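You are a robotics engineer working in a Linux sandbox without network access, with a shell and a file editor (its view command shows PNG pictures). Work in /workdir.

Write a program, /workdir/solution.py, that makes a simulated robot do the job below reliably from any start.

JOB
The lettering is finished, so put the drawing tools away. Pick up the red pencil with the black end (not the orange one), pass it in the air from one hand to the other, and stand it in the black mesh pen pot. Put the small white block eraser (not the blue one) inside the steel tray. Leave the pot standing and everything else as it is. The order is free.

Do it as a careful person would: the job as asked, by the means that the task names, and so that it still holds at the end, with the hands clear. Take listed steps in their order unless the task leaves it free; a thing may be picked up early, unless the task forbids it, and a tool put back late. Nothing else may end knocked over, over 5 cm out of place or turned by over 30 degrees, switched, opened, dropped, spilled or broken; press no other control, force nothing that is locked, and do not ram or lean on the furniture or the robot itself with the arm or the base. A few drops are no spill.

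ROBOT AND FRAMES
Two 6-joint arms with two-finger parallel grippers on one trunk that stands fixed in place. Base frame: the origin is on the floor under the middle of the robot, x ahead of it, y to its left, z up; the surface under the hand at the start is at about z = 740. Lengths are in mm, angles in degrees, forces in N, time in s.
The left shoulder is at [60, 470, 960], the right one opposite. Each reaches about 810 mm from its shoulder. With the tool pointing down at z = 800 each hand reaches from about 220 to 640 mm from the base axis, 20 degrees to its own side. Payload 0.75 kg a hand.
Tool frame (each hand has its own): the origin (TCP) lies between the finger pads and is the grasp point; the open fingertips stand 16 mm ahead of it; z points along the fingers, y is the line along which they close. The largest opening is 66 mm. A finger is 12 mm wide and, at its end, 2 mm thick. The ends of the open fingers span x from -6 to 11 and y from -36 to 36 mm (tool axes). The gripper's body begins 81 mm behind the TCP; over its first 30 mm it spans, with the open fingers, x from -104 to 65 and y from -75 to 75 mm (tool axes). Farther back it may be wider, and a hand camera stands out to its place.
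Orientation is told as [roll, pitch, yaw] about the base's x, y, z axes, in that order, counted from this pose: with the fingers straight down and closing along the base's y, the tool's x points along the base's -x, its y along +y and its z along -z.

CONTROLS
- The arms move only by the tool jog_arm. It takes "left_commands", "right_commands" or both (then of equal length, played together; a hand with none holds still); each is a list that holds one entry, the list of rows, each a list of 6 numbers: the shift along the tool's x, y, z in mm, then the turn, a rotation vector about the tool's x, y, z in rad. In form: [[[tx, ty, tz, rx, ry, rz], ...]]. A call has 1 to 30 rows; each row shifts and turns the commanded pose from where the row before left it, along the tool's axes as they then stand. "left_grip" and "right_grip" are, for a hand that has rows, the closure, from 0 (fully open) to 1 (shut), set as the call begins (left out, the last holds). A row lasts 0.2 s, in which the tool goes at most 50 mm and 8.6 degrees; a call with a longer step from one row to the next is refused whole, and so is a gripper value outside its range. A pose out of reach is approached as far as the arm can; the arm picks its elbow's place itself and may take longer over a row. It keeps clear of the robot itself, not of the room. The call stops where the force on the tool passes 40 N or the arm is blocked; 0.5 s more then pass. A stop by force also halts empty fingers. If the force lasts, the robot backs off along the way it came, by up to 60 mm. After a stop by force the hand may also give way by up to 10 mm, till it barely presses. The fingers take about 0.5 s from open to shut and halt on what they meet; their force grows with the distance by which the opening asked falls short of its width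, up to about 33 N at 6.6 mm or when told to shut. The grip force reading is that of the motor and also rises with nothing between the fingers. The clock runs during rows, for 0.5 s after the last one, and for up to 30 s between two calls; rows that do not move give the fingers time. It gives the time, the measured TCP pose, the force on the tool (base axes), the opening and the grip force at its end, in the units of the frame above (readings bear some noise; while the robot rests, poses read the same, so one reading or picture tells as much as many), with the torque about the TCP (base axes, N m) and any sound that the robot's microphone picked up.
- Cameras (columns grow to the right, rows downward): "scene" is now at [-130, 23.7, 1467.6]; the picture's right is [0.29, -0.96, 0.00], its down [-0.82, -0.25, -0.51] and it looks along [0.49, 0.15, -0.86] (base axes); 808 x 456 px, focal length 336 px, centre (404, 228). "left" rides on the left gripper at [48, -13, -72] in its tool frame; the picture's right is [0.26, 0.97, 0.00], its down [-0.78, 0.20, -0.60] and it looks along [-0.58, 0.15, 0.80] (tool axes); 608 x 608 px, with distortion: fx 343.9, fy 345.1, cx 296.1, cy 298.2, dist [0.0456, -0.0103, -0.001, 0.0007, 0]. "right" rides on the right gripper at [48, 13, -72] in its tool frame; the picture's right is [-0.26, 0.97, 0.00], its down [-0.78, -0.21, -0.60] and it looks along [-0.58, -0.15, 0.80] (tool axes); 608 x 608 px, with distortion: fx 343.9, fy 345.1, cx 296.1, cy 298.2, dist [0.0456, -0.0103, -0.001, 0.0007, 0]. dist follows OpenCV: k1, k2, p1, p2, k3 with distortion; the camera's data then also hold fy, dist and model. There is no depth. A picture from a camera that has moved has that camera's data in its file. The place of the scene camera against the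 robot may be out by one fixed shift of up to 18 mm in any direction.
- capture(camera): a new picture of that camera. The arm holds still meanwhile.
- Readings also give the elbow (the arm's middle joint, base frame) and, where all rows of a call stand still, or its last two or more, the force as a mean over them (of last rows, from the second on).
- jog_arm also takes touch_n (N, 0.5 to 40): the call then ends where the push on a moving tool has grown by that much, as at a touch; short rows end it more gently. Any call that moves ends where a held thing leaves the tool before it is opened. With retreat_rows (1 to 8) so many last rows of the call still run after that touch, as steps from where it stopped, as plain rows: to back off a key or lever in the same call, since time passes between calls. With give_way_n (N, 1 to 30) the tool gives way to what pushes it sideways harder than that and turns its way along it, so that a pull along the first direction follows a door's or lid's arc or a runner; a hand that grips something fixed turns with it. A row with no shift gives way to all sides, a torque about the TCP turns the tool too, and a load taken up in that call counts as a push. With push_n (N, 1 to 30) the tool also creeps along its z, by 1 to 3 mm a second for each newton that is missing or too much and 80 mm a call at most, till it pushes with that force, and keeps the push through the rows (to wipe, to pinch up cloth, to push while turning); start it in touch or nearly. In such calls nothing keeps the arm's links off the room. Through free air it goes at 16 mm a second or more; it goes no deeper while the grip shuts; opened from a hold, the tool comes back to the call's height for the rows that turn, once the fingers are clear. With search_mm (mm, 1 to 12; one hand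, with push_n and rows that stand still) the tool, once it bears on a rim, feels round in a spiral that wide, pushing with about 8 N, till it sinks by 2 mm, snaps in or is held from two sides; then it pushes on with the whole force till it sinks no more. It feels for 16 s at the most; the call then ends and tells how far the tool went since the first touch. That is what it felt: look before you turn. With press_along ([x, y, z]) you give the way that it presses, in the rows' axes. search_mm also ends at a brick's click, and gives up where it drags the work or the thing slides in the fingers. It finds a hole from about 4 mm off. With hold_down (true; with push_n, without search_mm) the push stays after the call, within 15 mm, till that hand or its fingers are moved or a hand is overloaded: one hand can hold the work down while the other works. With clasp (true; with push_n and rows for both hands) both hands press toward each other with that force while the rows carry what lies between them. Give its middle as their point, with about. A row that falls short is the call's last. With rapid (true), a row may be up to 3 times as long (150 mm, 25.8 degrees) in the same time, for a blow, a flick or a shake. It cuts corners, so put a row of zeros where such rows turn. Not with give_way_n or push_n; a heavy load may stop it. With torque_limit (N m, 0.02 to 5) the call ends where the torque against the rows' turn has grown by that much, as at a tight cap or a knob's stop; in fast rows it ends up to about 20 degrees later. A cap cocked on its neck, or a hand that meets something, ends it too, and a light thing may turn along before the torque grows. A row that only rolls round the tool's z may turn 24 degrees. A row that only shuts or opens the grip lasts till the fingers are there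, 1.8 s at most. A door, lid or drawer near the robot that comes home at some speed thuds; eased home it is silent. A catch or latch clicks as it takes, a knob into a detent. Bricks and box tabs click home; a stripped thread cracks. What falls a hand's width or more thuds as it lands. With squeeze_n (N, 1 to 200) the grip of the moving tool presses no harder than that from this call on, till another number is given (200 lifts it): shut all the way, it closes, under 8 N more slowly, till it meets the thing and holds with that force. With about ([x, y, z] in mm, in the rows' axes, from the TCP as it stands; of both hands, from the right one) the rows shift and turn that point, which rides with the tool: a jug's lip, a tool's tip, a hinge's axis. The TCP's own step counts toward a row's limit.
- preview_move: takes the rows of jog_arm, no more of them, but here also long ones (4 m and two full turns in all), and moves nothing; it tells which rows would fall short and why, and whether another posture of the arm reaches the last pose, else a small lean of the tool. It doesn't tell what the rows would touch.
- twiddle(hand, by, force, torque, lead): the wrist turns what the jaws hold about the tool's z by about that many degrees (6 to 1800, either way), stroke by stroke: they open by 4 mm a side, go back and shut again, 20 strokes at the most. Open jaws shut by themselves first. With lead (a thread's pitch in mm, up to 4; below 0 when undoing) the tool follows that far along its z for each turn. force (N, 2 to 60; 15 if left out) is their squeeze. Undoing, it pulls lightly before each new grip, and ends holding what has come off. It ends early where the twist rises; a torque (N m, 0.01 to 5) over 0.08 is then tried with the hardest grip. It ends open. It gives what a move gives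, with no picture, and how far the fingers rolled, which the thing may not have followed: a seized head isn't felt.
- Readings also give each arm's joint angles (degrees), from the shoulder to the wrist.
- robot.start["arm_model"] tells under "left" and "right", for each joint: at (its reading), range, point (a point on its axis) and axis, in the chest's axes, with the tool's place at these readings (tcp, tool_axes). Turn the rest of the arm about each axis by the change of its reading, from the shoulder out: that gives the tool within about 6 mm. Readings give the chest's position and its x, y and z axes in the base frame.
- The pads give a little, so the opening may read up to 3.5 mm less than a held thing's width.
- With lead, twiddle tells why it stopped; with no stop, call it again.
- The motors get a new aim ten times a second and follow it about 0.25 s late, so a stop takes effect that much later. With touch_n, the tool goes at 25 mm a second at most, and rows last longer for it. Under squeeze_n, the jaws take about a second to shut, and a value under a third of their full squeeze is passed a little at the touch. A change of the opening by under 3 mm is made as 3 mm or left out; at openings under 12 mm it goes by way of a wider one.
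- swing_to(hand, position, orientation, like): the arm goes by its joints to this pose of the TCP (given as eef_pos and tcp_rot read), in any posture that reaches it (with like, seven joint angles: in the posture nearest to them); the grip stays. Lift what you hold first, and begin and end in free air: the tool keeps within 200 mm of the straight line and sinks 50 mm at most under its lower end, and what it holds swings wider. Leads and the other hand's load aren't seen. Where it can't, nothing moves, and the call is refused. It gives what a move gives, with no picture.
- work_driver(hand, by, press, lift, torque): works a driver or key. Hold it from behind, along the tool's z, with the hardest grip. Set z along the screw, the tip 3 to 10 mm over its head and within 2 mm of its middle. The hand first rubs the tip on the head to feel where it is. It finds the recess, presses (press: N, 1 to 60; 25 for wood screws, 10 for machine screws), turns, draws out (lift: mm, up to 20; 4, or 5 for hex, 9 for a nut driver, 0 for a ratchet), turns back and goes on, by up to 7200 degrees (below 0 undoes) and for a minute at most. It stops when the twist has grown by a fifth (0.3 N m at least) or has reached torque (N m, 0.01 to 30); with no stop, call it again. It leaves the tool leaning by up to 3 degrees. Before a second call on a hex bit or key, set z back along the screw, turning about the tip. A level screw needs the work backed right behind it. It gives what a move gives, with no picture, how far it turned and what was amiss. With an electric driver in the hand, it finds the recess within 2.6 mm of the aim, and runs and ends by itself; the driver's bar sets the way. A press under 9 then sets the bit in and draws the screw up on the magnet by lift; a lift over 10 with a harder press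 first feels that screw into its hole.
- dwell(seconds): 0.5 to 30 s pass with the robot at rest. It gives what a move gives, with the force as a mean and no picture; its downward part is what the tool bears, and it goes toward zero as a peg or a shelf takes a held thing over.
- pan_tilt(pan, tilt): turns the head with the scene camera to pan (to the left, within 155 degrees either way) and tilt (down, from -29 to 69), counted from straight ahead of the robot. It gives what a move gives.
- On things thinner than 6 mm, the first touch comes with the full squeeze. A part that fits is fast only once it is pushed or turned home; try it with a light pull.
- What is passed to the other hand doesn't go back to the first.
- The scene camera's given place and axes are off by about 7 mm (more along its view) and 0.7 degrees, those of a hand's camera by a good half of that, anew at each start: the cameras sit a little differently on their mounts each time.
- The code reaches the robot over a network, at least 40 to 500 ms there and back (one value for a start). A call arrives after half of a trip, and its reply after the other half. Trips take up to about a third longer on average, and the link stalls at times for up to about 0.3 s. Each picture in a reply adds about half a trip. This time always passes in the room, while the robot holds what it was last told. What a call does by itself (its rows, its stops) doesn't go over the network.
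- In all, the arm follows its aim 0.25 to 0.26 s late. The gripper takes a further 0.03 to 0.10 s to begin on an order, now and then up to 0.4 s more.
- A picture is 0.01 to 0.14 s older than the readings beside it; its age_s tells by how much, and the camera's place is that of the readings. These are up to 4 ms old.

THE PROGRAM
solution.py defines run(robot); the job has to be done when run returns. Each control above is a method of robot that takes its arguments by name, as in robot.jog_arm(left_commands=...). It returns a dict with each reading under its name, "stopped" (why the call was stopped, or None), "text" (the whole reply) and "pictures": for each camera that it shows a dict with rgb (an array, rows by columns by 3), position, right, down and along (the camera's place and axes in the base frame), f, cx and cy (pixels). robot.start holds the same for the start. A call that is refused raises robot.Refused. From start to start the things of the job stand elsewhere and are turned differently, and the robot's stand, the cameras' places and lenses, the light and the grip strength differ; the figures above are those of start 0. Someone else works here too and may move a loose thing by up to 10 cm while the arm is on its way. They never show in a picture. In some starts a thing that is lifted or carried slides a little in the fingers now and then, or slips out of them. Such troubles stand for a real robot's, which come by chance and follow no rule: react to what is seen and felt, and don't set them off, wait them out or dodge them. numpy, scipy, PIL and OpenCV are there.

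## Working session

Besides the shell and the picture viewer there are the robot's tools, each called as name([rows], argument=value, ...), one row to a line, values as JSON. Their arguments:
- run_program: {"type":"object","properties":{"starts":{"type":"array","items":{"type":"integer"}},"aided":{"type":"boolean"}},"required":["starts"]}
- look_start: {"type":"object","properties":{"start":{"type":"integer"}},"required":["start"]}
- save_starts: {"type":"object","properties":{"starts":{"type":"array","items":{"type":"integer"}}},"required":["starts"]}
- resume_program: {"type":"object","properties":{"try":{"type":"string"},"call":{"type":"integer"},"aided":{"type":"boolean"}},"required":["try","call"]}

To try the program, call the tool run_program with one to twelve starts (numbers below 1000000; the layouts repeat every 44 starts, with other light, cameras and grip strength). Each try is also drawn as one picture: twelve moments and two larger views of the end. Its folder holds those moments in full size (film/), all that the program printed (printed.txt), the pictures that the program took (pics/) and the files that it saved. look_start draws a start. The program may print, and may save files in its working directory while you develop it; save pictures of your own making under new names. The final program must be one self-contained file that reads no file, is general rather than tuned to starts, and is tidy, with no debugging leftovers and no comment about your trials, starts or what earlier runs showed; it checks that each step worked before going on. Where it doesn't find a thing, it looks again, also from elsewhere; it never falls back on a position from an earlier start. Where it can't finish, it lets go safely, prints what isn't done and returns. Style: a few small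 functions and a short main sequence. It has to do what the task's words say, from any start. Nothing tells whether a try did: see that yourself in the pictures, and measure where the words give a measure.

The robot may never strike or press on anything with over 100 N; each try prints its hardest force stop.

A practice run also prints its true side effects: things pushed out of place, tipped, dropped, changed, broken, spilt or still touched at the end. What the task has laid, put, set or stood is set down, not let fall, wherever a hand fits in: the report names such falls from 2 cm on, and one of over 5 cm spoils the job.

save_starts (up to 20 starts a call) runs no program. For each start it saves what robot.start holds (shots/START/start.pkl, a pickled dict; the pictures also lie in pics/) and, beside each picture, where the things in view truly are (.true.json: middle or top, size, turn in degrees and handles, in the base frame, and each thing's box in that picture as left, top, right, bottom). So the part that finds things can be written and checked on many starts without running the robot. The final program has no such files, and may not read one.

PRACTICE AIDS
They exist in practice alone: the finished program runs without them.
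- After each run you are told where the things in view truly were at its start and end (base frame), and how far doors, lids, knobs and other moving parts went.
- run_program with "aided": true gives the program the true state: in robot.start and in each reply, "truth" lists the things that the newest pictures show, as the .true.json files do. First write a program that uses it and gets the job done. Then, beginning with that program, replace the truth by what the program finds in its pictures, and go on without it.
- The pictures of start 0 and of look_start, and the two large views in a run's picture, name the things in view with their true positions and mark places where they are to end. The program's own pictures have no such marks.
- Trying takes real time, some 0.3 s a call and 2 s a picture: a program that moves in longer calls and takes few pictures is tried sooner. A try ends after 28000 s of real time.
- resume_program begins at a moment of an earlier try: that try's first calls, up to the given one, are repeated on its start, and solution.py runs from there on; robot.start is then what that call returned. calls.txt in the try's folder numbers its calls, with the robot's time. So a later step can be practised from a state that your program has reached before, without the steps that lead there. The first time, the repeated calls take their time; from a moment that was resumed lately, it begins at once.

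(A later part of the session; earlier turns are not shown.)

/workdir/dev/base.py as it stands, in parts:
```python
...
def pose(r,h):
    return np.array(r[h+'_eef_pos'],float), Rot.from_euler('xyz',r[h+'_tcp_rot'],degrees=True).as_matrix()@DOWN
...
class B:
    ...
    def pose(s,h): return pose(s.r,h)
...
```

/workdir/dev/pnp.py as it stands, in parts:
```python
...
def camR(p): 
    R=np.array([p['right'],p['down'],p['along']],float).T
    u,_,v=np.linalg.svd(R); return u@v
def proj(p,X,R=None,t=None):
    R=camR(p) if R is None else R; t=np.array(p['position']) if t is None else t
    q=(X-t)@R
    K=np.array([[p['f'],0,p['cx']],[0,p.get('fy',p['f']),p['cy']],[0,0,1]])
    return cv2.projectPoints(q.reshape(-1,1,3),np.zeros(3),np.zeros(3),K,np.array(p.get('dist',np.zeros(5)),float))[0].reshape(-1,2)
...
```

run_program(starts=[1,2,3,9,13,16,18,19,25,27,30,31], aided=true)

```text
start 1: the program ran to its end; ended at 23 s after 17 calls; force stops 0; side effects: none; picture: runs/007_start1/film.png
truly, at the start (base frame, mm): HB pencil middle [619.0, -277.0, 744.0], turned -34.0 degrees; pen pot top [460.0, -147.0, 744.0], turned 167.0 degrees; eraser middle [604.0, -64.0, 745.0], turned -32.0 degrees; steel tray top [395.0, 218.0, 744.0], turned -166.0 degrees; pen pot middle [460.0, -147.0, 789.0], turned 167.0 degrees; steel tray middle [395.0, 218.0, 753.0], turned -166.0 degrees; pot sharpener middle [462.0, 231.0, 760.0], turned -135.0 degrees; paper ball middle [438.0, -367.0, 757.0]; sponge middle [339.0, -453.0, 756.0]; ruler middle [540.0, 280.0, 764.0], turned -112.0 degrees
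truly, at the end (base frame, mm): HB pencil middle [619.0, -277.0, 744.0], turned -34.0 degrees; pen pot top [460.0, -147.0, 744.0], turned 167.0 degrees; eraser middle [604.0, -64.0, 745.0], turned -32.0 degrees; steel tray top [395.0, 218.0, 744.0], turned -166.0 degrees; sponge middle [339.0, -453.0, 756.0]; paper ball middle [312.0, -551.0, 755.0]; paper ball middle [438.0, -367.0, 757.0]; steel tray middle [395.0, 218.0, 753.0], turned -166.0 degrees; pot sharpener middle [462.0, 231.0, 760.0], turned -135.0 degrees; practice sheet middle [523.0, -494.0, 740.0], its own corners [[544.0, -368.0, 740.0], [396.0, -516.0, 740.0], [501.0, -621.0, 740.0], [649.0, -472.0, 740.0]], 100% lying open; ruler middle [540.0, 280.0, 764.0], turned -112.0 degrees; shavings drawer middle [414.0, -710.0, 763.0], slid to 0.0 (shut 0.0, open 46.0); pen pot middle [460.0, -147.0, 789.0], turned 167.0 degrees; sharpener crank middle [372.0, -759.0, 801.0], turned to 0.0 degrees (shut 0.0, open 360.0)
truly, parts that move: shavings drawer slides from 0 (shut) to 46 (open) mm: 0 at the start, 0 to 0 on the way, 0 at the end; sharpener crank turns from 0 (shut) to 360 (open) degrees: 0 at the start, 0 to 0 on the way, 0 at the end
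eraser right [  8.5 180.    0.   12.   -8.  -32.  572.   26.   28.4] 
HB pencil right [  0.6 180.   20.    0.  -16.    0.  547.4  52.8  53.3] 
[]

start 2: the program ran to its end; ended at 26 s after 17 calls; force stops 0; side effects: none; picture: runs/007_start2/film.png
truly, at the start (base frame, mm): HB pencil middle [503.0, -291.0, 744.0], turned 140.0 degrees; pen pot top [470.0, -166.0, 744.0], turned 135.0 degrees; eraser middle [544.0, -115.0, 745.0], turned -25.0 degrees; steel tray top [395.0, 218.0, 744.0], turned -166.0 degrees; pen pot middle [470.0, -166.0, 789.0], turned 135.0 degrees; paper ball middle [438.0, -367.0, 757.0]; steel tray middle [395.0, 218.0, 753.0], turned -166.0 degrees; pot sharpener middle [462.0, 231.0, 760.0], turned -135.0 degrees; sponge middle [339.0, -453.0, 756.0]; ruler middle [540.0, 280.0, 764.0], turned -112.0 degrees; practice sheet middle [523.0, -494.0, 740.0], its own corners [[544.0, -368.0, 740.0], [396.0, -516.0, 740.0], [501.0, -621.0, 740.0], [649.0, -472.0, 740.0]], 100% lying open; paper ball middle [312.0, -551.0, 755.0]
truly, at the end (base frame, mm): HB pencil middle [503.0, -291.0, 744.0], turned 140.0 degrees; eraser middle [544.0, -115.0, 745.0], turned -25.0 degrees; steel tray top [395.0, 218.0, 744.0], turned -166.0 degrees; sponge middle [339.0, -453.0, 756.0]; paper ball middle [312.0, -551.0, 755.0]; paper ball middle [438.0, -367.0, 757.0]; steel tray middle [395.0, 218.0, 753.0], turned -166.0 degrees; pot sharpener middle [462.0, 231.0, 760.0], turned -135.0 degrees; practice sheet middle [523.0, -494.0, 740.0], its own corners [[544.0, -368.0, 740.0], [396.0, -516.0, 740.0], [501.0, -621.0, 740.0], [649.0, -472.0, 740.0]], 100% lying open; ruler middle [540.0, 280.0, 764.0], turned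 -112.0 degrees; pen pot middle [470.0, -166.0, 789.0], turned 135.0 degrees; shavings drawer middle [414.0, -710.0, 763.0], slid to 0.0 (shut 0.0, open 46.0); sharpener crank middle [372.0, -759.0, 801.0], turned to 0.0 degrees (shut 0.0, open 360.0)
truly, parts that move: shavings drawer slides from 0 (shut) to 46 (open) mm: 0 at the start, 0 to 0 on the way, 0 at the end; sharpener crank turns from 0 (shut) to 360 (open) degrees: 0 at the start, 0 to 0 on the way, 0 at the end
eraser right [ 20.3 180.    0.   25.   -8.   -8.  558.6  -6.9  59.5] 
HB pencil right [  0.4   0.    0.    0.   16.    0.  508.6  38.5  62. ] 
[]

start 3: the program ran to its end; ended at 22 s after 17 calls; force stops 0; side effects: none; picture: runs/007_start3/film.png
truly, at the start (base frame, mm): HB pencil middle [494.0, -260.0, 744.0], turned -130.0 degrees; pen pot top [398.0, -80.0, 744.0], turned 162.0 degrees; eraser middle [460.0, -157.0, 745.0], turned 30.0 degrees; steel tray top [360.0, 253.0, 744.0], turned -166.0 degrees; paper ball middle [403.0, -332.0, 757.0]; pen pot middle [398.0, -80.0, 789.0], turned 162.0 degrees; sponge middle [304.0, -417.0, 756.0]; steel tray middle [360.0, 253.0, 753.0], turned -166.0 degrees; practice sheet middle [487.0, -459.0, 740.0], its own corners [[509.0, -332.0, 740.0], [361.0, -481.0, 740.0], [465.0, -585.0, 740.0], [614.0, -437.0, 740.0]], 100% lying open; pot sharpener middle [426.0, 267.0, 760.0], turned -135.0 degrees; paper ball middle [277.0, -516.0, 755.0]; ruler middle [505.0, 315.0, 764.0], turned -112.0 degrees
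truly, at the end (base frame, mm): HB pencil middle [494.0, -260.0, 744.0], turned -130.0 degrees; eraser middle [460.0, -157.0, 745.0], turned 30.0 degrees; steel tray top [360.0, 253.0, 744.0], turned -166.0 degrees; sponge middle [304.0, -417.0, 756.0]; paper ball middle [277.0, -516.0, 755.0]; paper ball middle [403.0, -332.0, 757.0]; steel tray middle [360.0, 253.0, 753.0], turned -166.0 degrees; pot sharpener middle [426.0, 267.0, 760.0], turned -135.0 degrees; practice sheet middle [487.0, -459.0, 740.0], its own corners [[509.0, -332.0, 740.0], [361.0, -481.0, 740.0], [465.0, -585.0, 740.0], [614.0, -437.0, 740.0]], 100% lying open; ruler middle [505.0, 315.0, 764.0], turned -112.0 degrees; shavings drawer middle [379.0, -675.0, 763.0], slid to 0.0 (shut 0.0, open 46.0); sharpener crank middle [337.0, -724.0, 801.0], turned to 0.0 degrees (shut 0.0, open 360.0); pen pot middle [398.0, -80.0, 789.0], turned 162.0 degrees; 2B pencil middle [622.0, -509.0, 744.0], turned -131.0 degrees; 4B pencil middle [649.0, -522.0, 744.0], turned -137.0 degrees
truly, parts that move: shavings drawer slides from 0 (shut) to 46 (open) mm: 0 at the start, 0 to 0 on the way, 0 at the end; sharpener crank turns from 0 (shut) to 360 (open) degrees: 0 at the start, 0 to 0 on the way, 0 at the end
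eraser right [  2.  270.    0.    0.  -24.    0.  503.7  31.9  41.3] 
HB pencil right [  0.    0.    0.    0.    0.    0.  482.1  84.4  73. ] 
[]

start 9: the program ran to its end; ended at 20 s after 17 calls; force stops 0; side effects: none; picture: runs/007_start9/film.png
truly, at the start (base frame, mm): HB pencil middle [595.0, -209.0, 744.0], turned 69.0 degrees; pen pot top [430.0, -140.0, 744.0], turned -167.0 degrees; eraser middle [545.0, -12.0, 745.0], turned 144.0 degrees; steel tray top [360.0, 253.0, 744.0], turned -166.0 degrees; pot sharpener middle [426.0, 267.0, 760.0], turned -135.0 degrees; steel tray middle [360.0, 253.0, 753.0], turned -166.0 degrees; pen pot middle [430.0, -140.0, 789.0], turned -167.0 degrees; ruler middle [505.0, 315.0, 764.0], turned -112.0 degrees; paper ball middle [403.0, -332.0, 757.0]; sponge middle [304.0, -417.0, 756.0]; practice sheet middle [487.0, -459.0, 740.0], its own corners [[509.0, -332.0, 740.0], [361.0, -481.0, 740.0], [465.0, -585.0, 740.0], [614.0, -437.0, 740.0]], 100% lying open; paper ball middle [277.0, -516.0, 755.0]
truly, at the end (base frame, mm): HB pencil middle [595.0, -209.0, 744.0], turned 69.0 degrees; pen pot top [430.0, -140.0, 744.0], turned -167.0 degrees; eraser middle [545.0, -12.0, 745.0], turned 144.0 degrees; steel tray top [360.0, 253.0, 744.0], turned -166.0 degrees; sponge middle [304.0, -417.0, 756.0]; paper ball middle [277.0, -516.0, 755.0]; paper ball middle [403.0, -332.0, 757.0]; steel tray middle [360.0, 253.0, 753.0], turned -166.0 degrees; pot sharpener middle [426.0, 267.0, 760.0], turned -135.0 degrees; practice sheet middle [487.0, -459.0, 740.0], its own corners [[509.0, -332.0, 740.0], [361.0, -481.0, 740.0], [465.0, -585.0, 740.0], [614.0, -437.0, 740.0]],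 100% lying open; ruler middle [505.0, 315.0, 764.0], turned -112.0 degrees; shavings drawer middle [379.0, -675.0, 763.0], slid to 0.0 (shut 0.0, open 46.0); sharpener crank middle [337.0, -724.0, 801.0], turned to 0.0 degrees (shut 0.0, open 360.0); pen pot middle [430.0, -140.0, 789.0], turned -167.0 degrees; 2B pencil middle [622.0, -509.0, 744.0], turned -131.0 degrees; 4B pencil middle [649.0, -522.0, 744.0], turned -137.0 degrees
truly, parts that move: shavings drawer slides from 0 (shut) to 46 (open) mm: 0 at the start, 0 to 0 on the way, 0 at the end; sharpener crank turns from 0 (shut) to 360 (open) degrees: 0 at the start, 0 to 0 on the way, 0 at the end
eraser left [  4.2   0.    0.    0.  -40.    0.  549.8  58.6  15.1] 
HB pencil right [  0.6 180.   20.    0.  -16.    0.  540.   66.8  53.3] 
[]

start 13: the program ran to its end; ended at 20 s after 17 calls; force stops 0; side effects: none; picture: runs/007_start13/film.png
truly, at the start (base frame, mm): HB pencil middle [617.0, -149.0, 744.0], turned -28.0 degrees; pen pot top [404.0, -73.0, 744.0], turned 58.0 degrees; eraser middle [537.0, -5.0, 745.0], turned -179.0 degrees; steel tray top [360.0, 324.0, 744.0], turned -166.0 degrees; pen pot middle [404.0, -73.0, 789.0], turned 58.0 degrees; paper ball middle [403.0, -261.0, 757.0]; sponge middle [304.0, -346.0, 756.0]; pot sharpener middle [426.0, 338.0, 760.0], turned -135.0 degrees; steel tray middle [360.0, 324.0, 753.0], turned -166.0 degrees; practice sheet middle [487.0, -388.0, 740.0], its own corners [[509.0, -262.0, 740.0], [361.0, -410.0, 740.0], [465.0, -515.0, 740.0], [614.0, -366.0, 740.0]], 100% lying open; paper ball middle [277.0, -445.0, 755.0]; ruler middle [505.0, 386.0, 764.0], turned -112.0 degrees; 2B pencil middle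 [622.0, -438.0, 744.0], turned -131.0 degrees
truly, at the end (base frame, mm): HB pencil middle [617.0, -149.0, 744.0], turned -28.0 degrees; pen pot top [404.0, -73.0, 744.0], turned 58.0 degrees; eraser middle [537.0, -5.0, 745.0], turned -179.0 degrees; steel tray top [360.0, 324.0, 744.0], turned -166.0 degrees; paper ball middle [277.0, -445.0, 755.0]; sponge middle [304.0, -346.0, 756.0]; steel tray middle [360.0, 324.0, 753.0], turned -166.0 degrees; pot sharpener middle [426.0, 338.0, 760.0], turned -135.0 degrees; paper ball middle [403.0, -261.0, 757.0]; sharpener crank middle [337.0, -653.0, 801.0], turned to 0.0 degrees (shut 0.0, open 360.0); shavings drawer middle [379.0, -604.0, 763.0], slid to 0.0 (shut 0.0, open 46.0); ruler middle [505.0, 386.0, 764.0], turned -112.0 degrees; practice sheet middle [487.0, -388.0, 740.0], its own corners [[509.0, -262.0, 740.0], [361.0, -410.0, 740.0], [465.0, -515.0, 740.0], [614.0, -366.0, 740.0]], 100% lying open; glue stick middle [509.0, -700.0, 788.0], turned -135.0 degrees; 2B pencil middle [622.0, -438.0, 744.0], turned -131.0 degrees; pen pot middle [404.0, -73.0, 789.0], turned 58.0 degrees
truly, parts that move: sharpener crank turns from 0 (shut) to 360 (open) degrees: 0 at the start, 0 to 0 on the way, 0 at the end; shavings drawer slides from 0 (shut) to 46 (open) mm: 0 at the start, 0 to 0 on the way, 0 at the end
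eraser left [  3.8   0.    0.    0.  -24.   24.  555.8  31.4  27.3] 
HB pencil right [  2.9 180.   20.   20.  -32.    0.  550.3  52.   28.5] 
[]

start 16: the program ran to its end; ended at 21 s after 17 calls; force stops 0; side effects: none; picture: runs/007_start16/film.png
truly, at the start (base frame, mm): HB pencil middle [566.0, -226.0, 744.0], turned -143.0 degrees; pen pot top [383.0, -91.0, 744.0], turned -29.0 degrees; eraser middle [468.0, -130.0, 745.0], turned 156.0 degrees; steel tray top [430.0, 253.0, 744.0], turned -166.0 degrees; pen pot middle [383.0, -91.0, 789.0], turned -29.0 degrees; paper ball middle [473.0, -332.0, 757.0]; steel tray middle [430.0, 253.0, 753.0], turned -166.0 degrees; pot sharpener middle [497.0, 267.0, 760.0], turned -135.0 degrees; sponge middle [375.0, -417.0, 756.0]; ruler middle [575.0, 315.0, 764.0], turned -112.0 degrees; paper ball middle [347.0, -516.0, 755.0]; practice sheet middle [558.0, -459.0, 740.0], its own corners [[580.0, -332.0, 740.0], [431.0, -481.0, 740.0], [536.0, -585.0, 740.0], [684.0, -437.0, 740.0]], 100% lying open
truly, at the end (base frame, mm): HB pencil middle [566.0, -226.0, 744.0], turned -143.0 degrees; pen pot top [383.0, -91.0, 744.0], turned -29.0 degrees; eraser middle [468.0, -130.0, 745.0], turned 156.0 degrees; steel tray top [430.0, 253.0, 744.0], turned -166.0 degrees; sponge middle [375.0, -417.0, 756.0]; paper ball middle [347.0, -516.0, 755.0]; paper ball middle [473.0, -332.0, 757.0]; steel tray middle [430.0, 253.0, 753.0], turned -166.0 degrees; pot sharpener middle [497.0, 267.0, 760.0], turned -135.0 degrees; practice sheet middle [558.0, -459.0, 740.0], its own corners [[580.0, -332.0, 740.0], [431.0, -481.0, 740.0], [536.0, -585.0, 740.0], [684.0, -437.0, 740.0]],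 100% lying open; shavings drawer middle [450.0, -675.0, 763.0], slid to 0.0 (shut 0.0, open 46.0); ruler middle [575.0, 315.0, 764.0], turned -112.0 degrees; sharpener crank middle [408.0, -724.0, 801.0], turned to 0.0 degrees (shut 0.0, open 360.0); pen pot middle [383.0, -91.0, 789.0], turned -29.0 degrees
truly, parts that move: shavings drawer slides from 0 (shut) to 46 (open) mm: 0 at the start, 0 to 0 on the way, 0 at the end; sharpener crank turns from 0 (shut) to 360 (open) degrees: 0 at the start, 0 to 0 on the way, 0 at the end
eraser right [  1.6 180.    0.    0.  -24.    8.  550.6  30.1  37. ] 
HB pencil right [  0.1   0.    0.    0.   -8.    0.  532.4 104.9  64.2] 
[]

start 18: the program ran to its end; ended at 29 s after 17 calls; force stops 0; side effects: none; picture: runs/007_start18/film.png
truly, at the start (base frame, mm): HB pencil middle [535.0, -240.0, 744.0], turned -124.0 degrees; pen pot top [431.0, -66.0, 744.0], turned 7.0 degrees; eraser middle [498.0, -124.0, 745.0], turned 69.0 degrees; steel tray top [395.0, 218.0, 744.0], turned -166.0 degrees; steel tray middle [395.0, 218.0, 753.0], turned -166.0 degrees; pen pot middle [431.0, -66.0, 789.0], turned 7.0 degrees; pot sharpener middle [462.0, 232.0, 760.0], turned -135.0 degrees; ruler middle [540.0, 280.0, 764.0], turned -112.0 degrees; paper ball middle [438.0, -367.0, 757.0]; sponge middle [340.0, -452.0, 756.0]
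truly, at the end (base frame, mm): HB pencil middle [535.0, -240.0, 744.0], turned -124.0 degrees; pen pot top [431.0, -66.0, 744.0], turned 7.0 degrees; eraser middle [498.0, -124.0, 745.0], turned 69.0 degrees; steel tray top [395.0, 218.0, 744.0], turned -166.0 degrees; sponge middle [340.0, -452.0, 756.0]; paper ball middle [312.0, -551.0, 755.0]; paper ball middle [438.0, -367.0, 757.0]; steel tray middle [395.0, 218.0, 753.0], turned -166.0 degrees; pot sharpener middle [462.0, 232.0, 760.0], turned -135.0 degrees; practice sheet middle [523.0, -494.0, 740.0], its own corners [[545.0, -368.0, 740.0], [396.0, -516.0, 740.0], [501.0, -621.0, 740.0], [649.0, -472.0, 740.0]], 100% lying open; ruler middle [540.0, 280.0, 764.0], turned -112.0 degrees; shavings drawer middle [415.0, -710.0, 763.0], slid to 0.0 (shut 0.0, open 46.0); sharpener crank middle [373.0, -759.0, 801.0], turned to 0.0 degrees (shut 0.0, open 360.0); pen pot middle [431.0, -66.0, 789.0], turned 7.0 degrees
truly, parts that move: shavings drawer slides from 0 (shut) to 46 (open) mm: 0 at the start, 0 to 0 on the way, 0 at the end; sharpener crank turns from 0 (shut) to 360 (open) degrees: 0 at the start, 0 to 0 on the way, 0 at the end
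eraser right [  2.9 180.    0.   12.  -24.  -16.  546.7  27.4  36.9] 
HB pencil right [  0.    0.    0.    0.    0.    0.  527.8  83.6  73. ] 
[]

start 19: the program ran to its end; ended at 20 s after 17 calls; force stops 0; side effects: none; picture: runs/007_start19/film.png
truly, at the start (base frame, mm): HB pencil middle [623.0, -126.0, 744.0], turned 153.0 degrees; pen pot top [447.0, -71.0, 744.0], turned -17.0 degrees; eraser middle [610.0, 85.0, 745.0], turned -36.0 degrees; steel tray top [395.0, 288.0, 744.0], turned -166.0 degrees; sharpener crank middle [372.0, -688.0, 801.0], turned to 0.0 degrees (shut 0.0, open 360.0); shavings drawer middle [414.0, -639.0, 763.0], slid to 0.0 (shut 0.0, open 46.0); glue stick middle [544.0, -735.0, 788.0], turned -135.0 degrees; paper ball middle [312.0, -481.0, 755.0]; steel tray middle [395.0, 288.0, 753.0], turned -166.0 degrees; pot sharpener middle [462.0, 302.0, 760.0], turned -135.0 degrees; pen pot middle [447.0, -71.0, 789.0], turned -17.0 degrees; sponge middle [339.0, -382.0, 756.0]; ruler middle [540.0, 350.0, 764.0], turned -112.0 degrees; marker pen middle [654.0, -654.0, 749.0], turned -130.0 degrees; practice sheet middle [523.0, -424.0, 740.0], its own corners [[544.0, -297.0, 740.0], [396.0, -445.0, 740.0], [501.0, -550.0, 740.0], [649.0, -402.0, 740.0]], 100% lying open
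truly, at the end (base frame, mm): HB pencil middle [623.0, -126.0, 744.0], turned 153.0 degrees; eraser middle [610.0, 85.0, 745.0], turned -36.0 degrees; steel tray top [395.0, 288.0, 744.0], turned -166.0 degrees; sponge middle [339.0, -382.0, 756.0]; paper ball middle [312.0, -481.0, 755.0]; steel tray middle [395.0, 288.0, 753.0], turned -166.0 degrees; paper ball middle [438.0, -296.0, 757.0]; pot sharpener middle [462.0, 302.0, 760.0], turned -135.0 degrees; sharpener crank middle [372.0, -688.0, 801.0], turned to 0.0 degrees (shut 0.0, open 360.0); shavings drawer middle [414.0, -639.0, 763.0], slid to 0.0 (shut 0.0, open 46.0); practice sheet middle [523.0, -424.0, 740.0], its own corners [[544.0, -297.0, 740.0], [396.0, -445.0, 740.0], [501.0, -550.0, 740.0], [649.0, -402.0, 740.0]], 100% lying open; ruler middle [540.0, 350.0, 764.0], turned -112.0 degrees; pen pot middle [447.0, -71.0, 789.0], turned -17.0 degrees; 2B pencil middle [657.0, -474.0, 744.0], turned -131.0 degrees
truly, parts that move: sharpener crank turns from 0 (shut) to 360 (open) degrees: 0 at the start, 0 to 0 on the way, 0 at the end; shavings drawer slides from 0 (shut) to 46 (open) mm: 0 at the start, 0 to 0 on the way, 0 at the end
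eraser left [  2.4 180.    0.    0.  -32.    0.  558.2 107.   28.5] 
HB pencil right [  4.3   0.    0.   20.  -32.   -8.  555.7  31.5  27.6] 
[]

start 25: the program ran to its end; ended at 27 s after 17 calls; force stops 0; side effects: none; picture: runs/007_start25/film.png
truly, at the start (base frame, mm): HB pencil middle [491.0, -270.0, 744.0], turned -102.0 degrees; pen pot top [413.0, -191.0, 744.0], turned 54.0 degrees; eraser middle [390.0, -76.0, 745.0], turned -64.0 degrees; steel tray top [360.0, 253.0, 744.0], turned -166.0 degrees; pen pot middle [413.0, -191.0, 789.0], turned 54.0 degrees; paper ball middle [403.0, -332.0, 757.0]; steel tray middle [360.0, 253.0, 753.0], turned -166.0 degrees; pot sharpener middle [426.0, 267.0, 760.0], turned -135.0 degrees; sponge middle [304.0, -417.0, 756.0]; practice sheet middle [487.0, -459.0, 740.0], its own corners [[509.0, -332.0, 740.0], [361.0, -481.0, 740.0], [465.0, -585.0, 740.0], [614.0, -437.0, 740.0]], 100% lying open; ruler middle [505.0, 315.0, 764.0], turned -112.0 degrees; paper ball middle [276.0, -516.0, 755.0]; 2B pencil middle [622.0, -509.0, 744.0], turned -131.0 degrees; eraser middle [728.0, -424.0, 746.0], turned -110.0 degrees; 4B pencil middle [649.0, -522.0, 744.0], turned -137.0 degrees; colour pencil middle [656.0, -557.0, 744.0], turned -129.0 degrees
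truly, at the end (base frame, mm): HB pencil middle [491.0, -270.0, 744.0], turned -102.0 degrees; eraser middle [390.0, -76.0, 745.0], turned -64.0 degrees; steel tray top [360.0, 253.0, 744.0], turned -166.0 degrees; sponge middle [304.0, -417.0, 756.0]; paper ball middle [276.0, -516.0, 755.0]; paper ball middle [403.0, -332.0, 757.0]; steel tray middle [360.0, 253.0, 753.0], turned -166.0 degrees; pot sharpener middle [426.0, 267.0, 760.0], turned -135.0 degrees; practice sheet middle [487.0, -459.0, 740.0], its own corners [[509.0, -332.0, 740.0], [361.0, -481.0, 740.0], [465.0, -585.0, 740.0], [614.0, -437.0, 740.0]], 100% lying open; ruler middle [505.0, 315.0, 764.0], turned -112.0 degrees; pen pot middle [413.0, -191.0, 789.0], turned 54.0 degrees; shavings drawer middle [379.0, -675.0, 763.0], slid to 0.0 (shut 0.0, open 46.0); sharpener crank middle [337.0, -724.0, 801.0], turned to 0.0 degrees (shut 0.0, open 360.0); 2B pencil middle [622.0, -509.0, 744.0], turned -131.0 degrees; 4B pencil middle [649.0, -522.0, 744.0], turned -137.0 degrees
truly, parts that move: shavings drawer slides from 0 (shut) to 46 (open) mm: 0 at the start, 0 to 0 on the way, 0 at the end; sharpener crank turns from 0 (shut) to 360 (open) degrees: 0 at the start, 0 to 0 on the way, 0 at the end
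eraser right [  0.6   0.    0.    0.   16.    0.  541.   31.1  62. ] 
HB pencil right [  0.5   0.   20.    0.   -8.    0.  446.9  29.7  64.2] 
[]

start 27: the program ran to its end; ended at 21 s after 17 calls; force stops 0; side effects: none; picture: runs/007_start27/film.png
truly, at the start (base frame, mm): HB pencil middle [602.0, -100.0, 744.0], turned 150.0 degrees; pen pot top [355.0, -137.0, 744.0], turned 55.0 degrees; eraser middle [503.0, -124.0, 745.0], turned 173.0 degrees; steel tray top [360.0, 253.0, 744.0], turned -166.0 degrees; pen pot middle [355.0, -137.0, 789.0], turned 55.0 degrees; paper ball middle [403.0, -332.0, 757.0]; steel tray middle [360.0, 253.0, 753.0], turned -166.0 degrees; pot sharpener middle [426.0, 267.0, 760.0], turned -135.0 degrees; sponge middle [304.0, -417.0, 756.0]; ruler middle [505.0, 315.0, 764.0], turned -112.0 degrees; practice sheet middle [487.0, -459.0, 740.0], its own corners [[509.0, -332.0, 740.0], [361.0, -481.0, 740.0], [465.0, -585.0, 740.0], [614.0, -437.0, 740.0]], 100% lying open; paper ball middle [277.0, -516.0, 755.0]
truly, at the end (base frame, mm): HB pencil middle [602.0, -100.0, 744.0], turned 150.0 degrees; pen pot top [355.0, -137.0, 744.0], turned 55.0 degrees; eraser middle [503.0, -124.0, 745.0], turned 173.0 degrees; steel tray top [360.0, 253.0, 744.0], turned -166.0 degrees; sponge middle [304.0, -417.0, 756.0]; paper ball middle [277.0, -516.0, 755.0]; paper ball middle [403.0, -332.0, 757.0]; steel tray middle [360.0, 253.0, 753.0], turned -166.0 degrees; pot sharpener middle [426.0, 267.0, 760.0], turned -135.0 degrees; practice sheet middle [487.0, -459.0, 740.0], its own corners [[509.0, -332.0, 740.0], [361.0, -481.0, 740.0], [465.0, -585.0, 740.0], [614.0, -437.0, 740.0]],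 100% lying open; ruler middle [505.0, 315.0, 764.0], turned -112.0 degrees; shavings drawer middle [379.0, -675.0, 763.0], slid to 0.0 (shut 0.0, open 46.0); pen pot middle [355.0, -137.0, 789.0], turned 55.0 degrees; sharpener crank middle [337.0, -724.0, 801.0], turned to 0.0 degrees (shut 0.0, open 360.0); 2B pencil middle [622.0, -509.0, 744.0], turned -131.0 degrees; 4B pencil middle [649.0, -522.0, 744.0], turned -137.0 degrees
truly, parts that move: shavings drawer slides from 0 (shut) to 46 (open) mm: 0 at the start, 0 to 0 on the way, 0 at the end; sharpener crank turns from 0 (shut) to 360 (open) degrees: 0 at the start, 0 to 0 on the way, 0 at the end
eraser right [  0.2   0.    0.    0.   -8.    0.  541.3  32.2  64.2] 
HB pencil right [  4.    0.   20.   20.  -32.   -8.  552.1  71.2  27.6] 
[]

start 30: the program ran to its end; ended at 25 s after 17 calls; force stops 0; side effects: none; picture: runs/007_start30/film.png
truly, at the start (base frame, mm): HB pencil middle [565.0, -59.0, 744.0], turned 144.0 degrees; pen pot top [429.0, 83.0, 744.0], turned -148.0 degrees; eraser middle [462.0, 8.0, 745.0], turned -110.0 degrees; steel tray top [360.0, 324.0, 744.0], turned -166.0 degrees; pot sharpener middle [426.0, 338.0, 760.0], turned -135.0 degrees; ruler middle [505.0, 386.0, 764.0], turned -112.0 degrees; paper ball middle [403.0, -261.0, 757.0]; steel tray middle [360.0, 324.0, 753.0], turned -166.0 degrees; pen pot middle [429.0, 83.0, 789.0], turned -148.0 degrees; sponge middle [304.0, -346.0, 756.0]; practice sheet middle [487.0, -388.0, 740.0], its own corners [[509.0, -262.0, 740.0], [361.0, -410.0, 740.0], [465.0, -515.0, 740.0], [614.0, -366.0, 740.0]], 100% lying open; paper ball middle [276.0, -445.0, 755.0]; 2B pencil middle [622.0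, -439.0, 744.0], turned -131.0 degrees
truly, at the end (base frame, mm): HB pencil middle [565.0, -59.0, 744.0], turned 144.0 degrees; pen pot top [429.0, 83.0, 744.0], turned -148.0 degrees; eraser middle [462.0, 8.0, 745.0], turned -110.0 degrees; steel tray top [360.0, 324.0, 744.0], turned -166.0 degrees; paper ball middle [276.0, -445.0, 755.0]; sponge middle [304.0, -346.0, 756.0]; steel tray middle [360.0, 324.0, 753.0], turned -166.0 degrees; pot sharpener middle [426.0, 338.0, 760.0], turned -135.0 degrees; sharpener crank middle [337.0, -653.0, 801.0], turned to 0.0 degrees (shut 0.0, open 360.0); shavings drawer middle [379.0, -604.0, 763.0], slid to 0.0 (shut 0.0, open 46.0); paper ball middle [403.0, -261.0, 757.0]; ruler middle [505.0, 386.0, 764.0], turned -112.0 degrees; practice sheet middle [487.0, -388.0, 740.0], its own corners [[509.0, -262.0, 740.0], [361.0, -410.0, 740.0], [465.0, -515.0, 740.0], [614.0, -366.0, 740.0]], 100% lying open; 2B pencil middle [622.0, -439.0, 744.0], turned -131.0 degrees; pen pot middle [429.0, 83.0, 789.0], turned -148.0 degrees; 4B pencil middle [649.0, -451.0, 744.0], turned -137.0 degrees
truly, parts that move: sharpener crank turns from 0 (shut) to 360 (open) degrees: 0 at the start, 0 to 0 on the way, 0 at the end; shavings drawer slides from 0 (shut) to 46 (open) mm: 0 at the start, 0 to 0 on the way, 0 at the end
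eraser right [  2.1   0.    0.   12.  -32.    0.  532.4  31.6  28.5] 
HB pencil right [  6.    0.    0.   20.  -32.   -8.  568.1  45.9  27.6] 
[]

start 31: the program ran to its end; ended at 21 s after 17 calls; force stops 0; side effects: none; picture: runs/007_start31/film.png
truly, at the start (base frame, mm): HB pencil middle [564.0, -223.0, 744.0], turned 72.0 degrees; pen pot top [366.0, -41.0, 744.0], turned -94.0 degrees; eraser middle [566.0, 51.0, 745.0], turned 37.0 degrees; steel tray top [360.0, 253.0, 744.0], turned -166.0 degrees; pot sharpener middle [426.0, 267.0, 760.0], turned -135.0 degrees; steel tray middle [360.0, 253.0, 753.0], turned -166.0 degrees; pen pot middle [366.0, -41.0, 789.0], turned -94.0 degrees; ruler middle [505.0, 315.0, 764.0], turned -112.0 degrees; paper ball middle [403.0, -332.0, 757.0]; sponge middle [304.0, -417.0, 756.0]
truly, at the end (base frame, mm): HB pencil middle [564.0, -223.0, 744.0], turned 72.0 degrees; eraser middle [566.0, 51.0, 745.0], turned 37.0 degrees; steel tray top [360.0, 253.0, 744.0], turned -166.0 degrees; sponge middle [304.0, -417.0, 756.0]; paper ball middle [276.0, -516.0, 755.0]; paper ball middle [403.0, -332.0, 757.0]; steel tray middle [360.0, 253.0, 753.0], turned -166.0 degrees; pot sharpener middle [426.0, 267.0, 760.0], turned -135.0 degrees; practice sheet middle [487.0, -459.0, 740.0], its own corners [[509.0, -332.0, 740.0], [361.0, -481.0, 740.0], [465.0, -585.0, 740.0], [614.0, -437.0, 740.0]], 100% lying open; ruler middle [505.0, 315.0, 764.0], turned -112.0 degrees; shavings drawer middle [379.0, -675.0, 763.0], slid to 0.0 (shut 0.0, open 46.0); sharpener crank middle [337.0, -724.0, 801.0], turned to 0.0 degrees (shut 0.0, open 360.0); 2B pencil middle [622.0, -509.0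, 744.0], turned -131.0 degrees; pen pot middle [366.0, -41.0, 789.0], turned -94.0 degrees; 4B pencil middle [649.0, -522.0, 744.0], turned -137.0 degrees
truly, parts that move: shavings drawer slides from 0 (shut) to 46 (open) mm: 0 at the start, 0 to 0 on the way, 0 at the end; sharpener crank turns from 0 (shut) to 360 (open) degrees: 0 at the start, 0 to 0 on the way, 0 at the end
eraser left [  2.7  90.    0.    0.  -32.    0.  547.6 100.1  28.5] 
HB pencil right [  0.1   0.    0.    0.    8.    0.  540.8 156.   68.1] 
[]
```

```bash
cd /workdir; cat > dev/data.py <<'E'
import glob,pickle,re,numpy as np
def logs(pat):
    for d in sorted(glob.glob('/workdir/runs/'+pat),key=lambda s:(s.split('_')[0],int(s.split('start')[1]))):
        try: yield int(d.split('start')[1]),pickle.load(open(d+'/log.pkl','rb'))
        except FileNotFoundError: pass
def collected():
    for i,L in logs('006_start[456]'): yield i,L
    for i,L in logs('007_*'): yield i,L
def truth(L):
    T={}
    for e in L[::-1]:
        for t in e['truth'] or []:
            if 'centre' in t and not(t['name']=='eraser' and t['size'][0]>40): T[t['name']]=t
    return T
def mosaic(ims,cols):
    ims=list(ims)
    while len(ims)%cols: ims.append(ims[0]*0)
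    return np.vstack([np.hstack(ims[k:k+cols]) for k in range(0,len(ims),cols)])
E
python3 - <<'E'
import sys; sys.path.insert(0,'dev')
from data import *; from pnp import proj; import cv2
def top(p,c,half,res,z):
    x,y=np.meshgrid(c[0]-np.arange(-half[0],half[0],res),c[1]-np.arange(-half[1],half[1],res),indexing='ij')
    u=proj(p,np.stack([x,y,x*0+z],-1).reshape(-1,3)).reshape(*x.shape,2).astype(np.float32)
    return cv2.remap(p['rgb'][:,:,::-1].copy(),u[...,0],u[...,1],cv2.INTER_CUBIC)
A=[];Bq=[]
for i,L in collected():
    T=truth(L)
    a=top(L[0]['pic'],(480,20),(280,400),1.6,742); cv2.putText(a,str(i),(5,20),0,.7,(0,255,255),2); A.append(a)
    for e in L[1:3]:
        b=top(e['pic'],T['eraser']['centre'],(60,60),0.65,751); cv2.putText(b,str(i),(5,20),0,.6,(0,255,255),1); Bq.append(b)
cv2.imwrite('view/a.png',mosaic([A[k] for k in (2,3,4,5,6,8,9,12,13)],3)); cv2.imwrite('view/b.png',mosaic(Bq,8))
E
```

```text
(no output)
```

View /workdir/view/a.png

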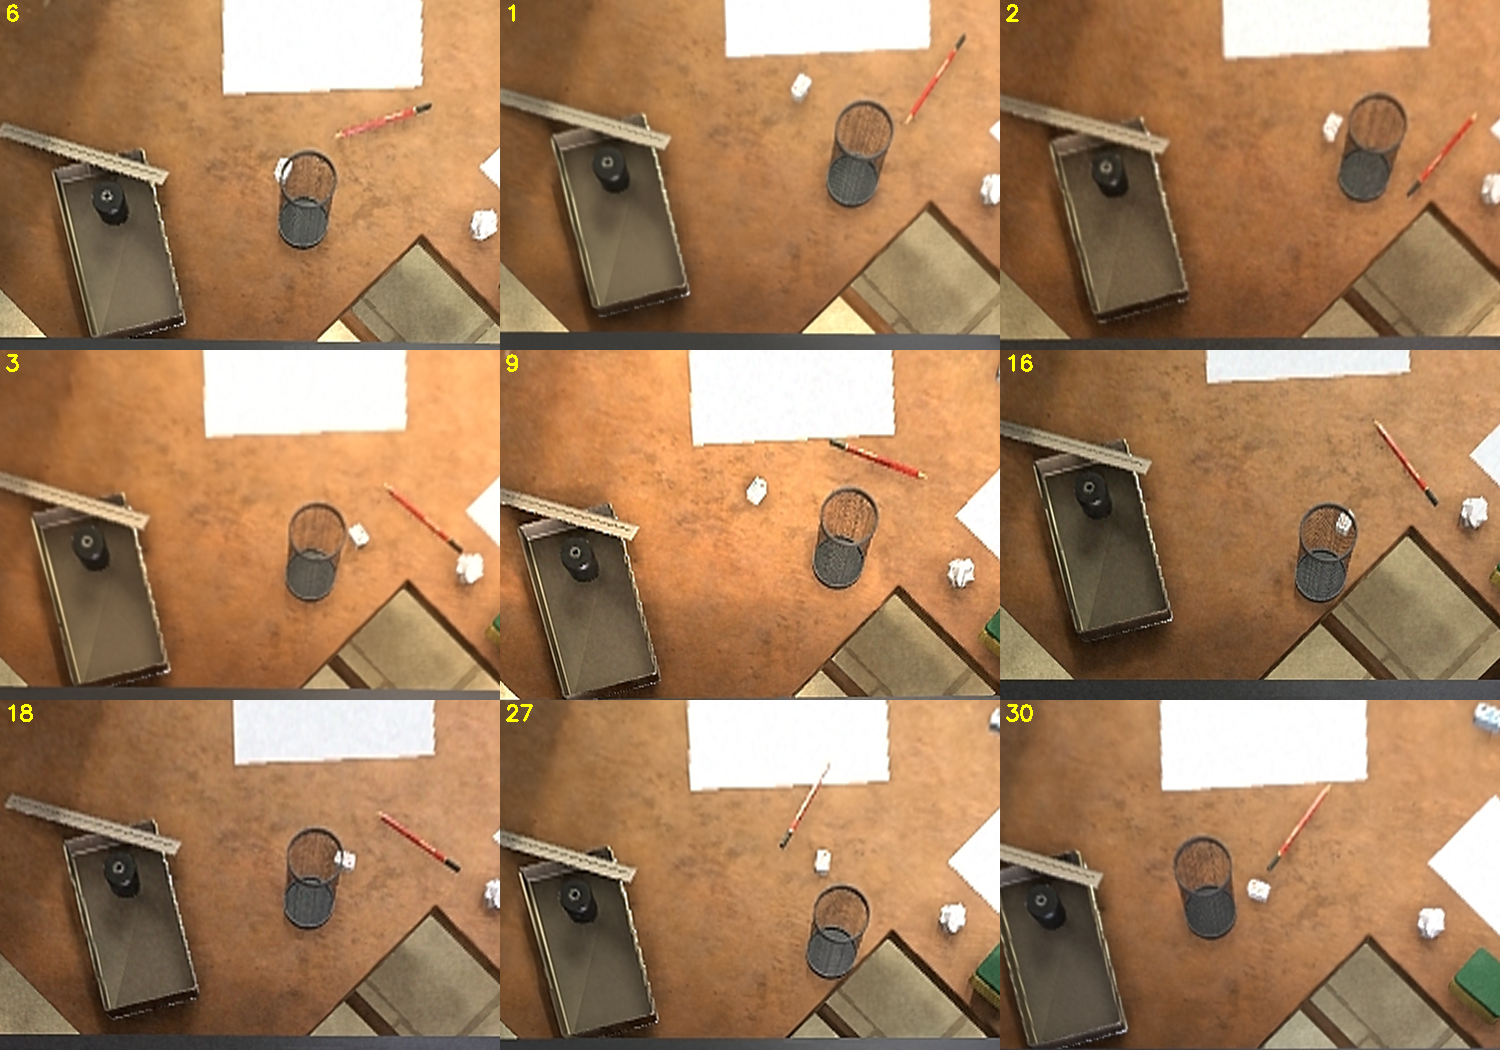

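View /workdir/view/b.png

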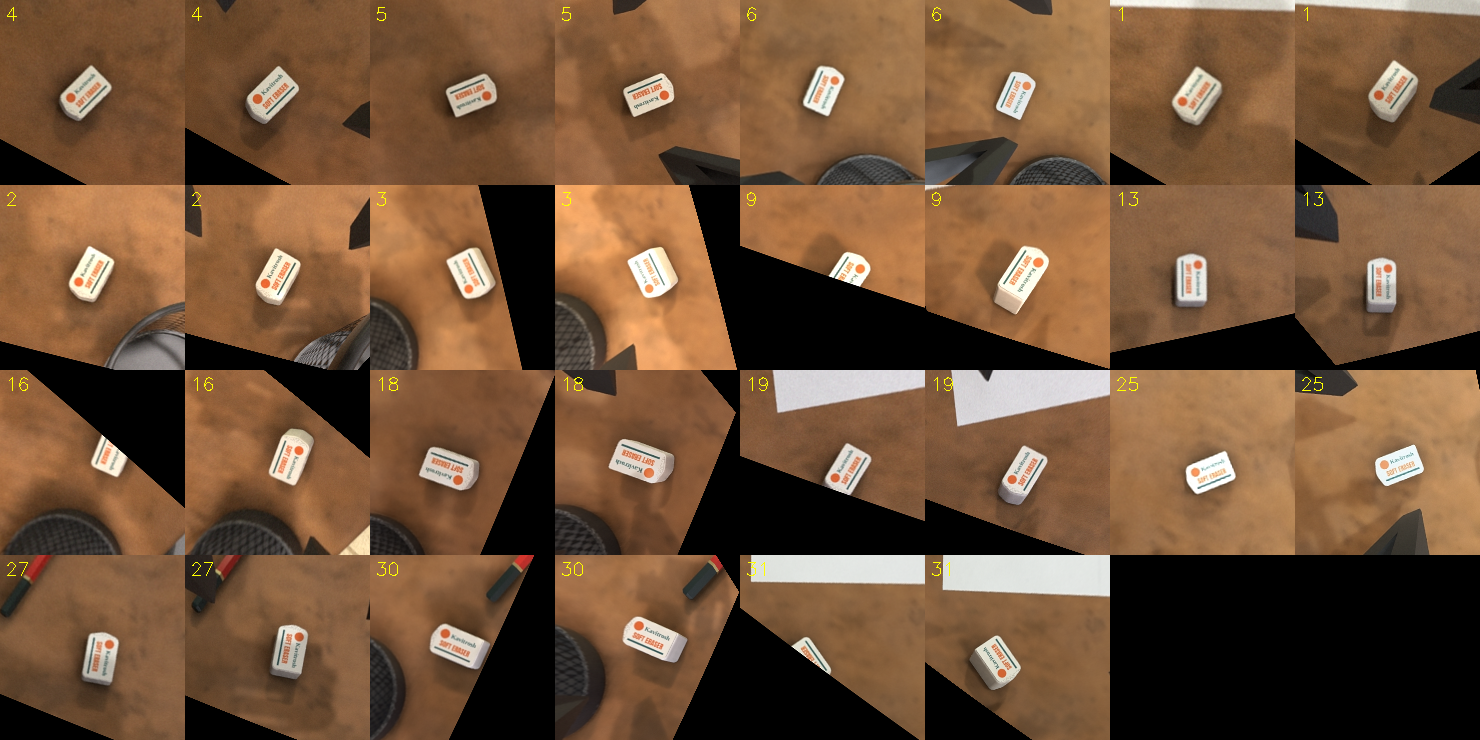

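```bash
cd /workdir; python3 - <<'E'
import sys; sys.path.insert(0,'dev')
from base import *; from pnp import camR,proj
s=pickle.load(open('shots/0/start.pkl','rb'))
np.set_printoptions(precision=1,suppress=True)
def back(h,uv,y):
    p=s['pictures'][h]; P,R=pose(s,h)
    K=np.array([[p['f'],0,p['cx']],[0,p['fy'],p['cy']],[0,0,1]])
    n=cv2.undistortPoints(np.array([[uv]],float),K,p['dist'])[0,0]
    d=R.T@camR(p)@np.r_[n,1]; o=R.T@(p['position']-P)
    return o+d*(y-o[1])/d[1],o
for uv,y in[((184,257),-33),((197,283),-33),((172,430),-33),((140,580),-33),((409,201),33),((409,234),33),((480,370),33),((570,545),33)]:
    print(uv,back('right',uv,y)[0])
print(back('right',(1,1),3)[1])
# mean image of finger masks
for h in('left','right'):
    acc=[]
    for i in range(32):
        im=pickle.load(open(f'shots/{i}/start.pkl','rb'))['pictures'][h]['rgb'].astype(float)
        acc.append(((im[...,0]-im[...,2])<18)&(im.max(2)<130))
    m=np.mean(acc,0); cv2.imwrite(f'view/m_{h}.png',(m*255).astype(np.uint8))
    c=max(cv2.findContours((m[150:420,60:240]>.5).astype(np.uint8),0,1)[0],key=len); A=cv2.approxPolyDP(c,2,True)[:,0]+[60,150]
    c=max(cv2.findContours((m[150:420,360:540]>.5).astype(np.uint8),0,1)[0],key=len); Bq=cv2.approxPolyDP(c,2,True)[:,0]+[360,150]
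    for uv in A: print(h,uv,back(h,uv,-33)[0],back(h,uv,-45)[0])
    for uv in Bq: print(h,uv,back(h,uv,33)[0],back(h,uv,45)[0])
E
```

```text
(184, 257) [  8.2 -33.   18.1]
(197, 283) [ -1.1 -33.   17.6]
(172, 430) [-11.9 -33.  -26.4]
(140, 580) [-16.6 -33.  -52. ]
(409, 201) [ 8.4 33.  18. ]
(409, 234) [-3.  33.  20.7]
(480, 370) [ -6.8  33.  -28.1]
(570, 545) [-10.   33.  -54.3]
[ 49.7  12.7 -72.1]
left [162 203] [ 15.3 -33.   -4.6] [ -4.8 -45.   37.2]
left [ 60 212] [ 28.1 -33.  -38.9] [ 15.8 -45.  -18.1]
left [ 60 419] [  1.7 -33.  -45.4] [-26.7 -45.  -28.6]
left [ 83 419] [ -5.3 -33.  -40.8] [-38.  -45.  -21.2]
left [ 79 412] [ -2.5 -33.  -41.4] [-33.6 -45.  -22.3]
left [ 85 408] [ -3.7 -33.  -39.9] [-35.5 -45.  -19.8]
left [ 85 403] [ -2.7 -33.  -39.7] [-33.9 -45.  -19.5]
left [ 89 402] [ -3.9 -33.  -38.7] [-35.8 -45.  -17.9]
left [ 87 400] [ -2.8 -33.  -39.2] [-34.  -45.  -18.6]
left [ 92 396] [ -3.7 -33.  -37.7] [-35.5 -45.  -16.3]
left [ 91 389] [ -2.  -33.  -37.8] [-32.6 -45.  -16.4]
left [ 95 387] [ -2.9 -33.  -36.6] [-34.2 -45.  -14.5]
left [ 94 383] [ -1.7 -33.  -36.8] [-32.3 -45.  -14.8]
left [ 98 385] [ -3.6 -33.  -35.7] [-35.3 -45.  -13.1]
left [ 99 380] [ -2.9 -33.  -35.3] [-34.1 -45.  -12.3]
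left [102 384] [ -4.9 -33.  -34.5] [-37.3 -45.  -11.1]
left [102 375] [ -2.9 -33.  -34.2] [-34.1 -45.  -10.7]
left [105 376] [ -4.2 -33.  -33.3] [-36.3 -45.   -9.2]
left [104 373] [ -3.2 -33.  -33.6] [-34.6 -45.   -9.6]
left [108 373] [ -4.7 -33.  -32.3] [-37.1 -45.   -7.5]
left [110 369] [ -4.6 -33.  -31.5] [-36.9 -45.   -6.2]
left [102 369] [ -1.6 -33.  -34.1] [-32.1 -45.  -10.4]
left [111 361] [ -3.2 -33.  -30.9] [-34.6 -45.   -5.3]
left [111 352] [ -1.2 -33.  -30.7] [-31.3 -45.   -4.9]
left [118 341] [ -1.3 -33.  -27.9] [-31.6 -45.   -0.4]
left [123 344] [ -4.  -33.  -25.9] [-35.9 -45.    2.7]
left [123 335] [ -1.8 -33.  -25.8] [-32.4 -45.    3. ]
left [128 333] [ -3.4 -33.  -23.6] [-35.  -45.    6.6]
left [122 332] [ -0.7 -33.  -26.1] [-30.7 -45.    2.4]
left [126 321] [  0.3 -33.  -24.3] [-29.  -45.    5.4]
left [133 320] [ -2.3 -33.  -21.1] [-33.2 -45.   10.6]
left [130 321] [ -1.3 -33.  -22.5] [-31.6 -45.    8.3]
left [128 317] [  0.5 -33.  -23.3] [-28.7 -45.    6.9]
left [139 302] [ -0.3 -33.  -17.9] [-29.9 -45.   15.8]
left [146 280] [  2.4 -33.  -14. ] [-25.6 -45.   22.1]
left [153 272] [  1.6 -33.   -9.7] [-26.9 -45.   29. ]
left [152 269] [  2.8 -33.  -10.3] [-24.9 -45.   27.9]
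left [158 261] [  2.4 -33.   -6.4] [-25.6 -45.   34.3]
left [160 262] [  1.2 -33.   -4.9] [-27.5 -45.   36.7]
left [158 258] [  3.2 -33.   -6.4] [-24.3 -45.   34.2]
left [160 255] [  3.2 -33.   -5.1] [-24.4 -45.   36.5]
left [161 257] [  2.2 -33.   -4.3] [-26.  -45.   37.8]
left [164 243] [  4.8 -33.   -2.3] [-21.8 -45.   40.9]
left [166 244] [  3.6 -33.   -0.7] [-23.6 -45.   43.5]
left [173 230] [  4.5 -33.    4.9] [-22.2 -45.   52.5]
left [175 217] [  7.4 -33.    6.1] [-17.5 -45.   54.5]
left [165 211] [ 12.6 -33.   -2.4] [ -9.2 -45.   40.8]
left [407 257] [ 5.1 33.  20.1] [-6. 45. 44.]
left [394 282] [-4.4 33.  20. ] [-17.9  45.   43.9]
left [424 419] [-12.5  33.  -24.7] [-28.1  45.  -12.4]
left [496 419] [  6.   33.  -36.7] [ -4.9  45.  -27.5]
left [485 396] [  6.2  33.  -32.2] [ -4.5  45.  -21.8]
left [486 394] [  6.7  33.  -32.1] [ -4.   45.  -21.6]
left [489 397] [  6.9  33.  -32.9] [ -3.7  45.  -22.7]
left [481 377] [  7.6  33.  -28.9] [ -2.9  45.  -17.6]
left [527 419] [ 11.3  33.  -40.2] [  1.8  45.  -31.8]
left [539 419] [ 13.   33.  -41.3] [  4.   45.  -33.3]
left [539 327] [ 22.1  33.  -30.8] [ 15.5  45.  -20. ]
left [460 285] [14.8 33.  -8.7] [ 6.3 45.   7.7]
left [441 270] [12.8 33.   0.7] [ 3.7 45.  19.6]
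left [440 274] [11.9 33.   0.2] [ 2.6 45.  18.9]
left [428 264] [10.4 33.   7.4] [ 0.7 45.  28.1]
left [412 260] [ 6.3 33.  16.4] [-4.5 45.  39.3]
left [411 256] [ 6.6 33.  18.1] [-4.  45.  41.5]
right [181 264] [  8.  -33.   14.4] [ -2.9 -45.   37.1]
right [165 262] [ 13.1 -33.    7.2] [  3.5 -45.   28. ]
right [ 60 317] [ 24.8 -33.  -29. ] [ 18.3 -45.  -17.7]
right [ 60 419] [ 14.7 -33.  -40.9] [  5.5 -45.  -32.7]
right [ 67 416] [ 13.9 -33.  -39.9] [  4.5 -45.  -31.4]
right [ 77 402] [ 13.7 -33.  -37.2] [  4.3 -45.  -28. ]
right [ 86 396] [ 12.8 -33.  -35.4] [  3.2 -45.  -25.8]
right [ 90 397] [ 12.1 -33.  -35. ] [  2.2 -45.  -25.3]
right [ 84 408] [ 12.  -33.  -37.1] [  2.1 -45.  -27.9]
right [ 87 410] [ 11.3 -33.  -37. ] [  1.2 -45.  -27.8]
right [ 80 413] [ 12.1 -33.  -38.2] [  2.3 -45.  -29.3]
right [ 80 418] [ 11.7 -33.  -38.7] [  1.7 -45.  -30. ]
right [162 419] [ -7.3 -33.  -26.6] [-22.3 -45.  -14.7]
right [190 289] [  0.7 -33.   11.9] [-12.2 -45.   33.9]
right [189 277] [  3.1 -33.   14.9] [ -9.2 -45.   37.7]
right [406 200] [ 7.3 33.  21.4] [-17.8  45.   76.8]
right [413 202] [ 9.8 33.  13.7] [-13.8  45.   64.5]
right [410 209] [ 6.3 33.  17.4] [-19.4  45.   70.4]
right [410 218] [ 3.3 33.  18.1] [-24.1  45.   71.5]
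right [413 221] [ 3.9 33.  14.9] [-23.2  45.   66.4]
right [411 229] [ 0.1 33.  17.8] [-29.3  45.   71.1]
right [416 237] [ 0.2 33.  12.7] [-29.1  45.   63. ]
right [418 235] [ 1.9 33.  10.5] [-26.4  45.   59.4]
right [421 238] [ 2.5 33.   7.7] [-25.5  45.   55. ]
right [426 252] [ 0.6 33.   3.7] [-28.4  45.   48.6]
right [431 255] [ 2.1 33.  -0.4] [-26.   45.   42.1]
right [429 261] [-0.7 33.   1.5] [-30.5  45.   45. ]
right [431 259] [ 1.  33.  -0.3] [-27.9  45.   42.3]
right [439 270] [ 1.5 33.  -6. ] [-27.   45.   33.1]
right [519 418] [ -2.7  33.  -40.9] [-33.7  45.  -22.4]
right [539 419] [  2.9  33.  -44.7] [-24.8  45.  -28.4]
right [539 203] [ 30.2  33.  -37.7] [ 18.7  45.  -17.4]
right [439 195] [19.4 33.  -6.8] [ 1.5 45.  31.9]
right [435 190] [19.5 33.  -4.4] [ 1.7 45.  35.7]
right [432 194] [18.  33.  -2.4] [-0.8 45.  38.9]
right [418 196] [13.4 33.   8.5] [-8.1 45.  56.3]
right [421 199] [13.6 33.   6. ] [-7.8 45.  52.3]
```

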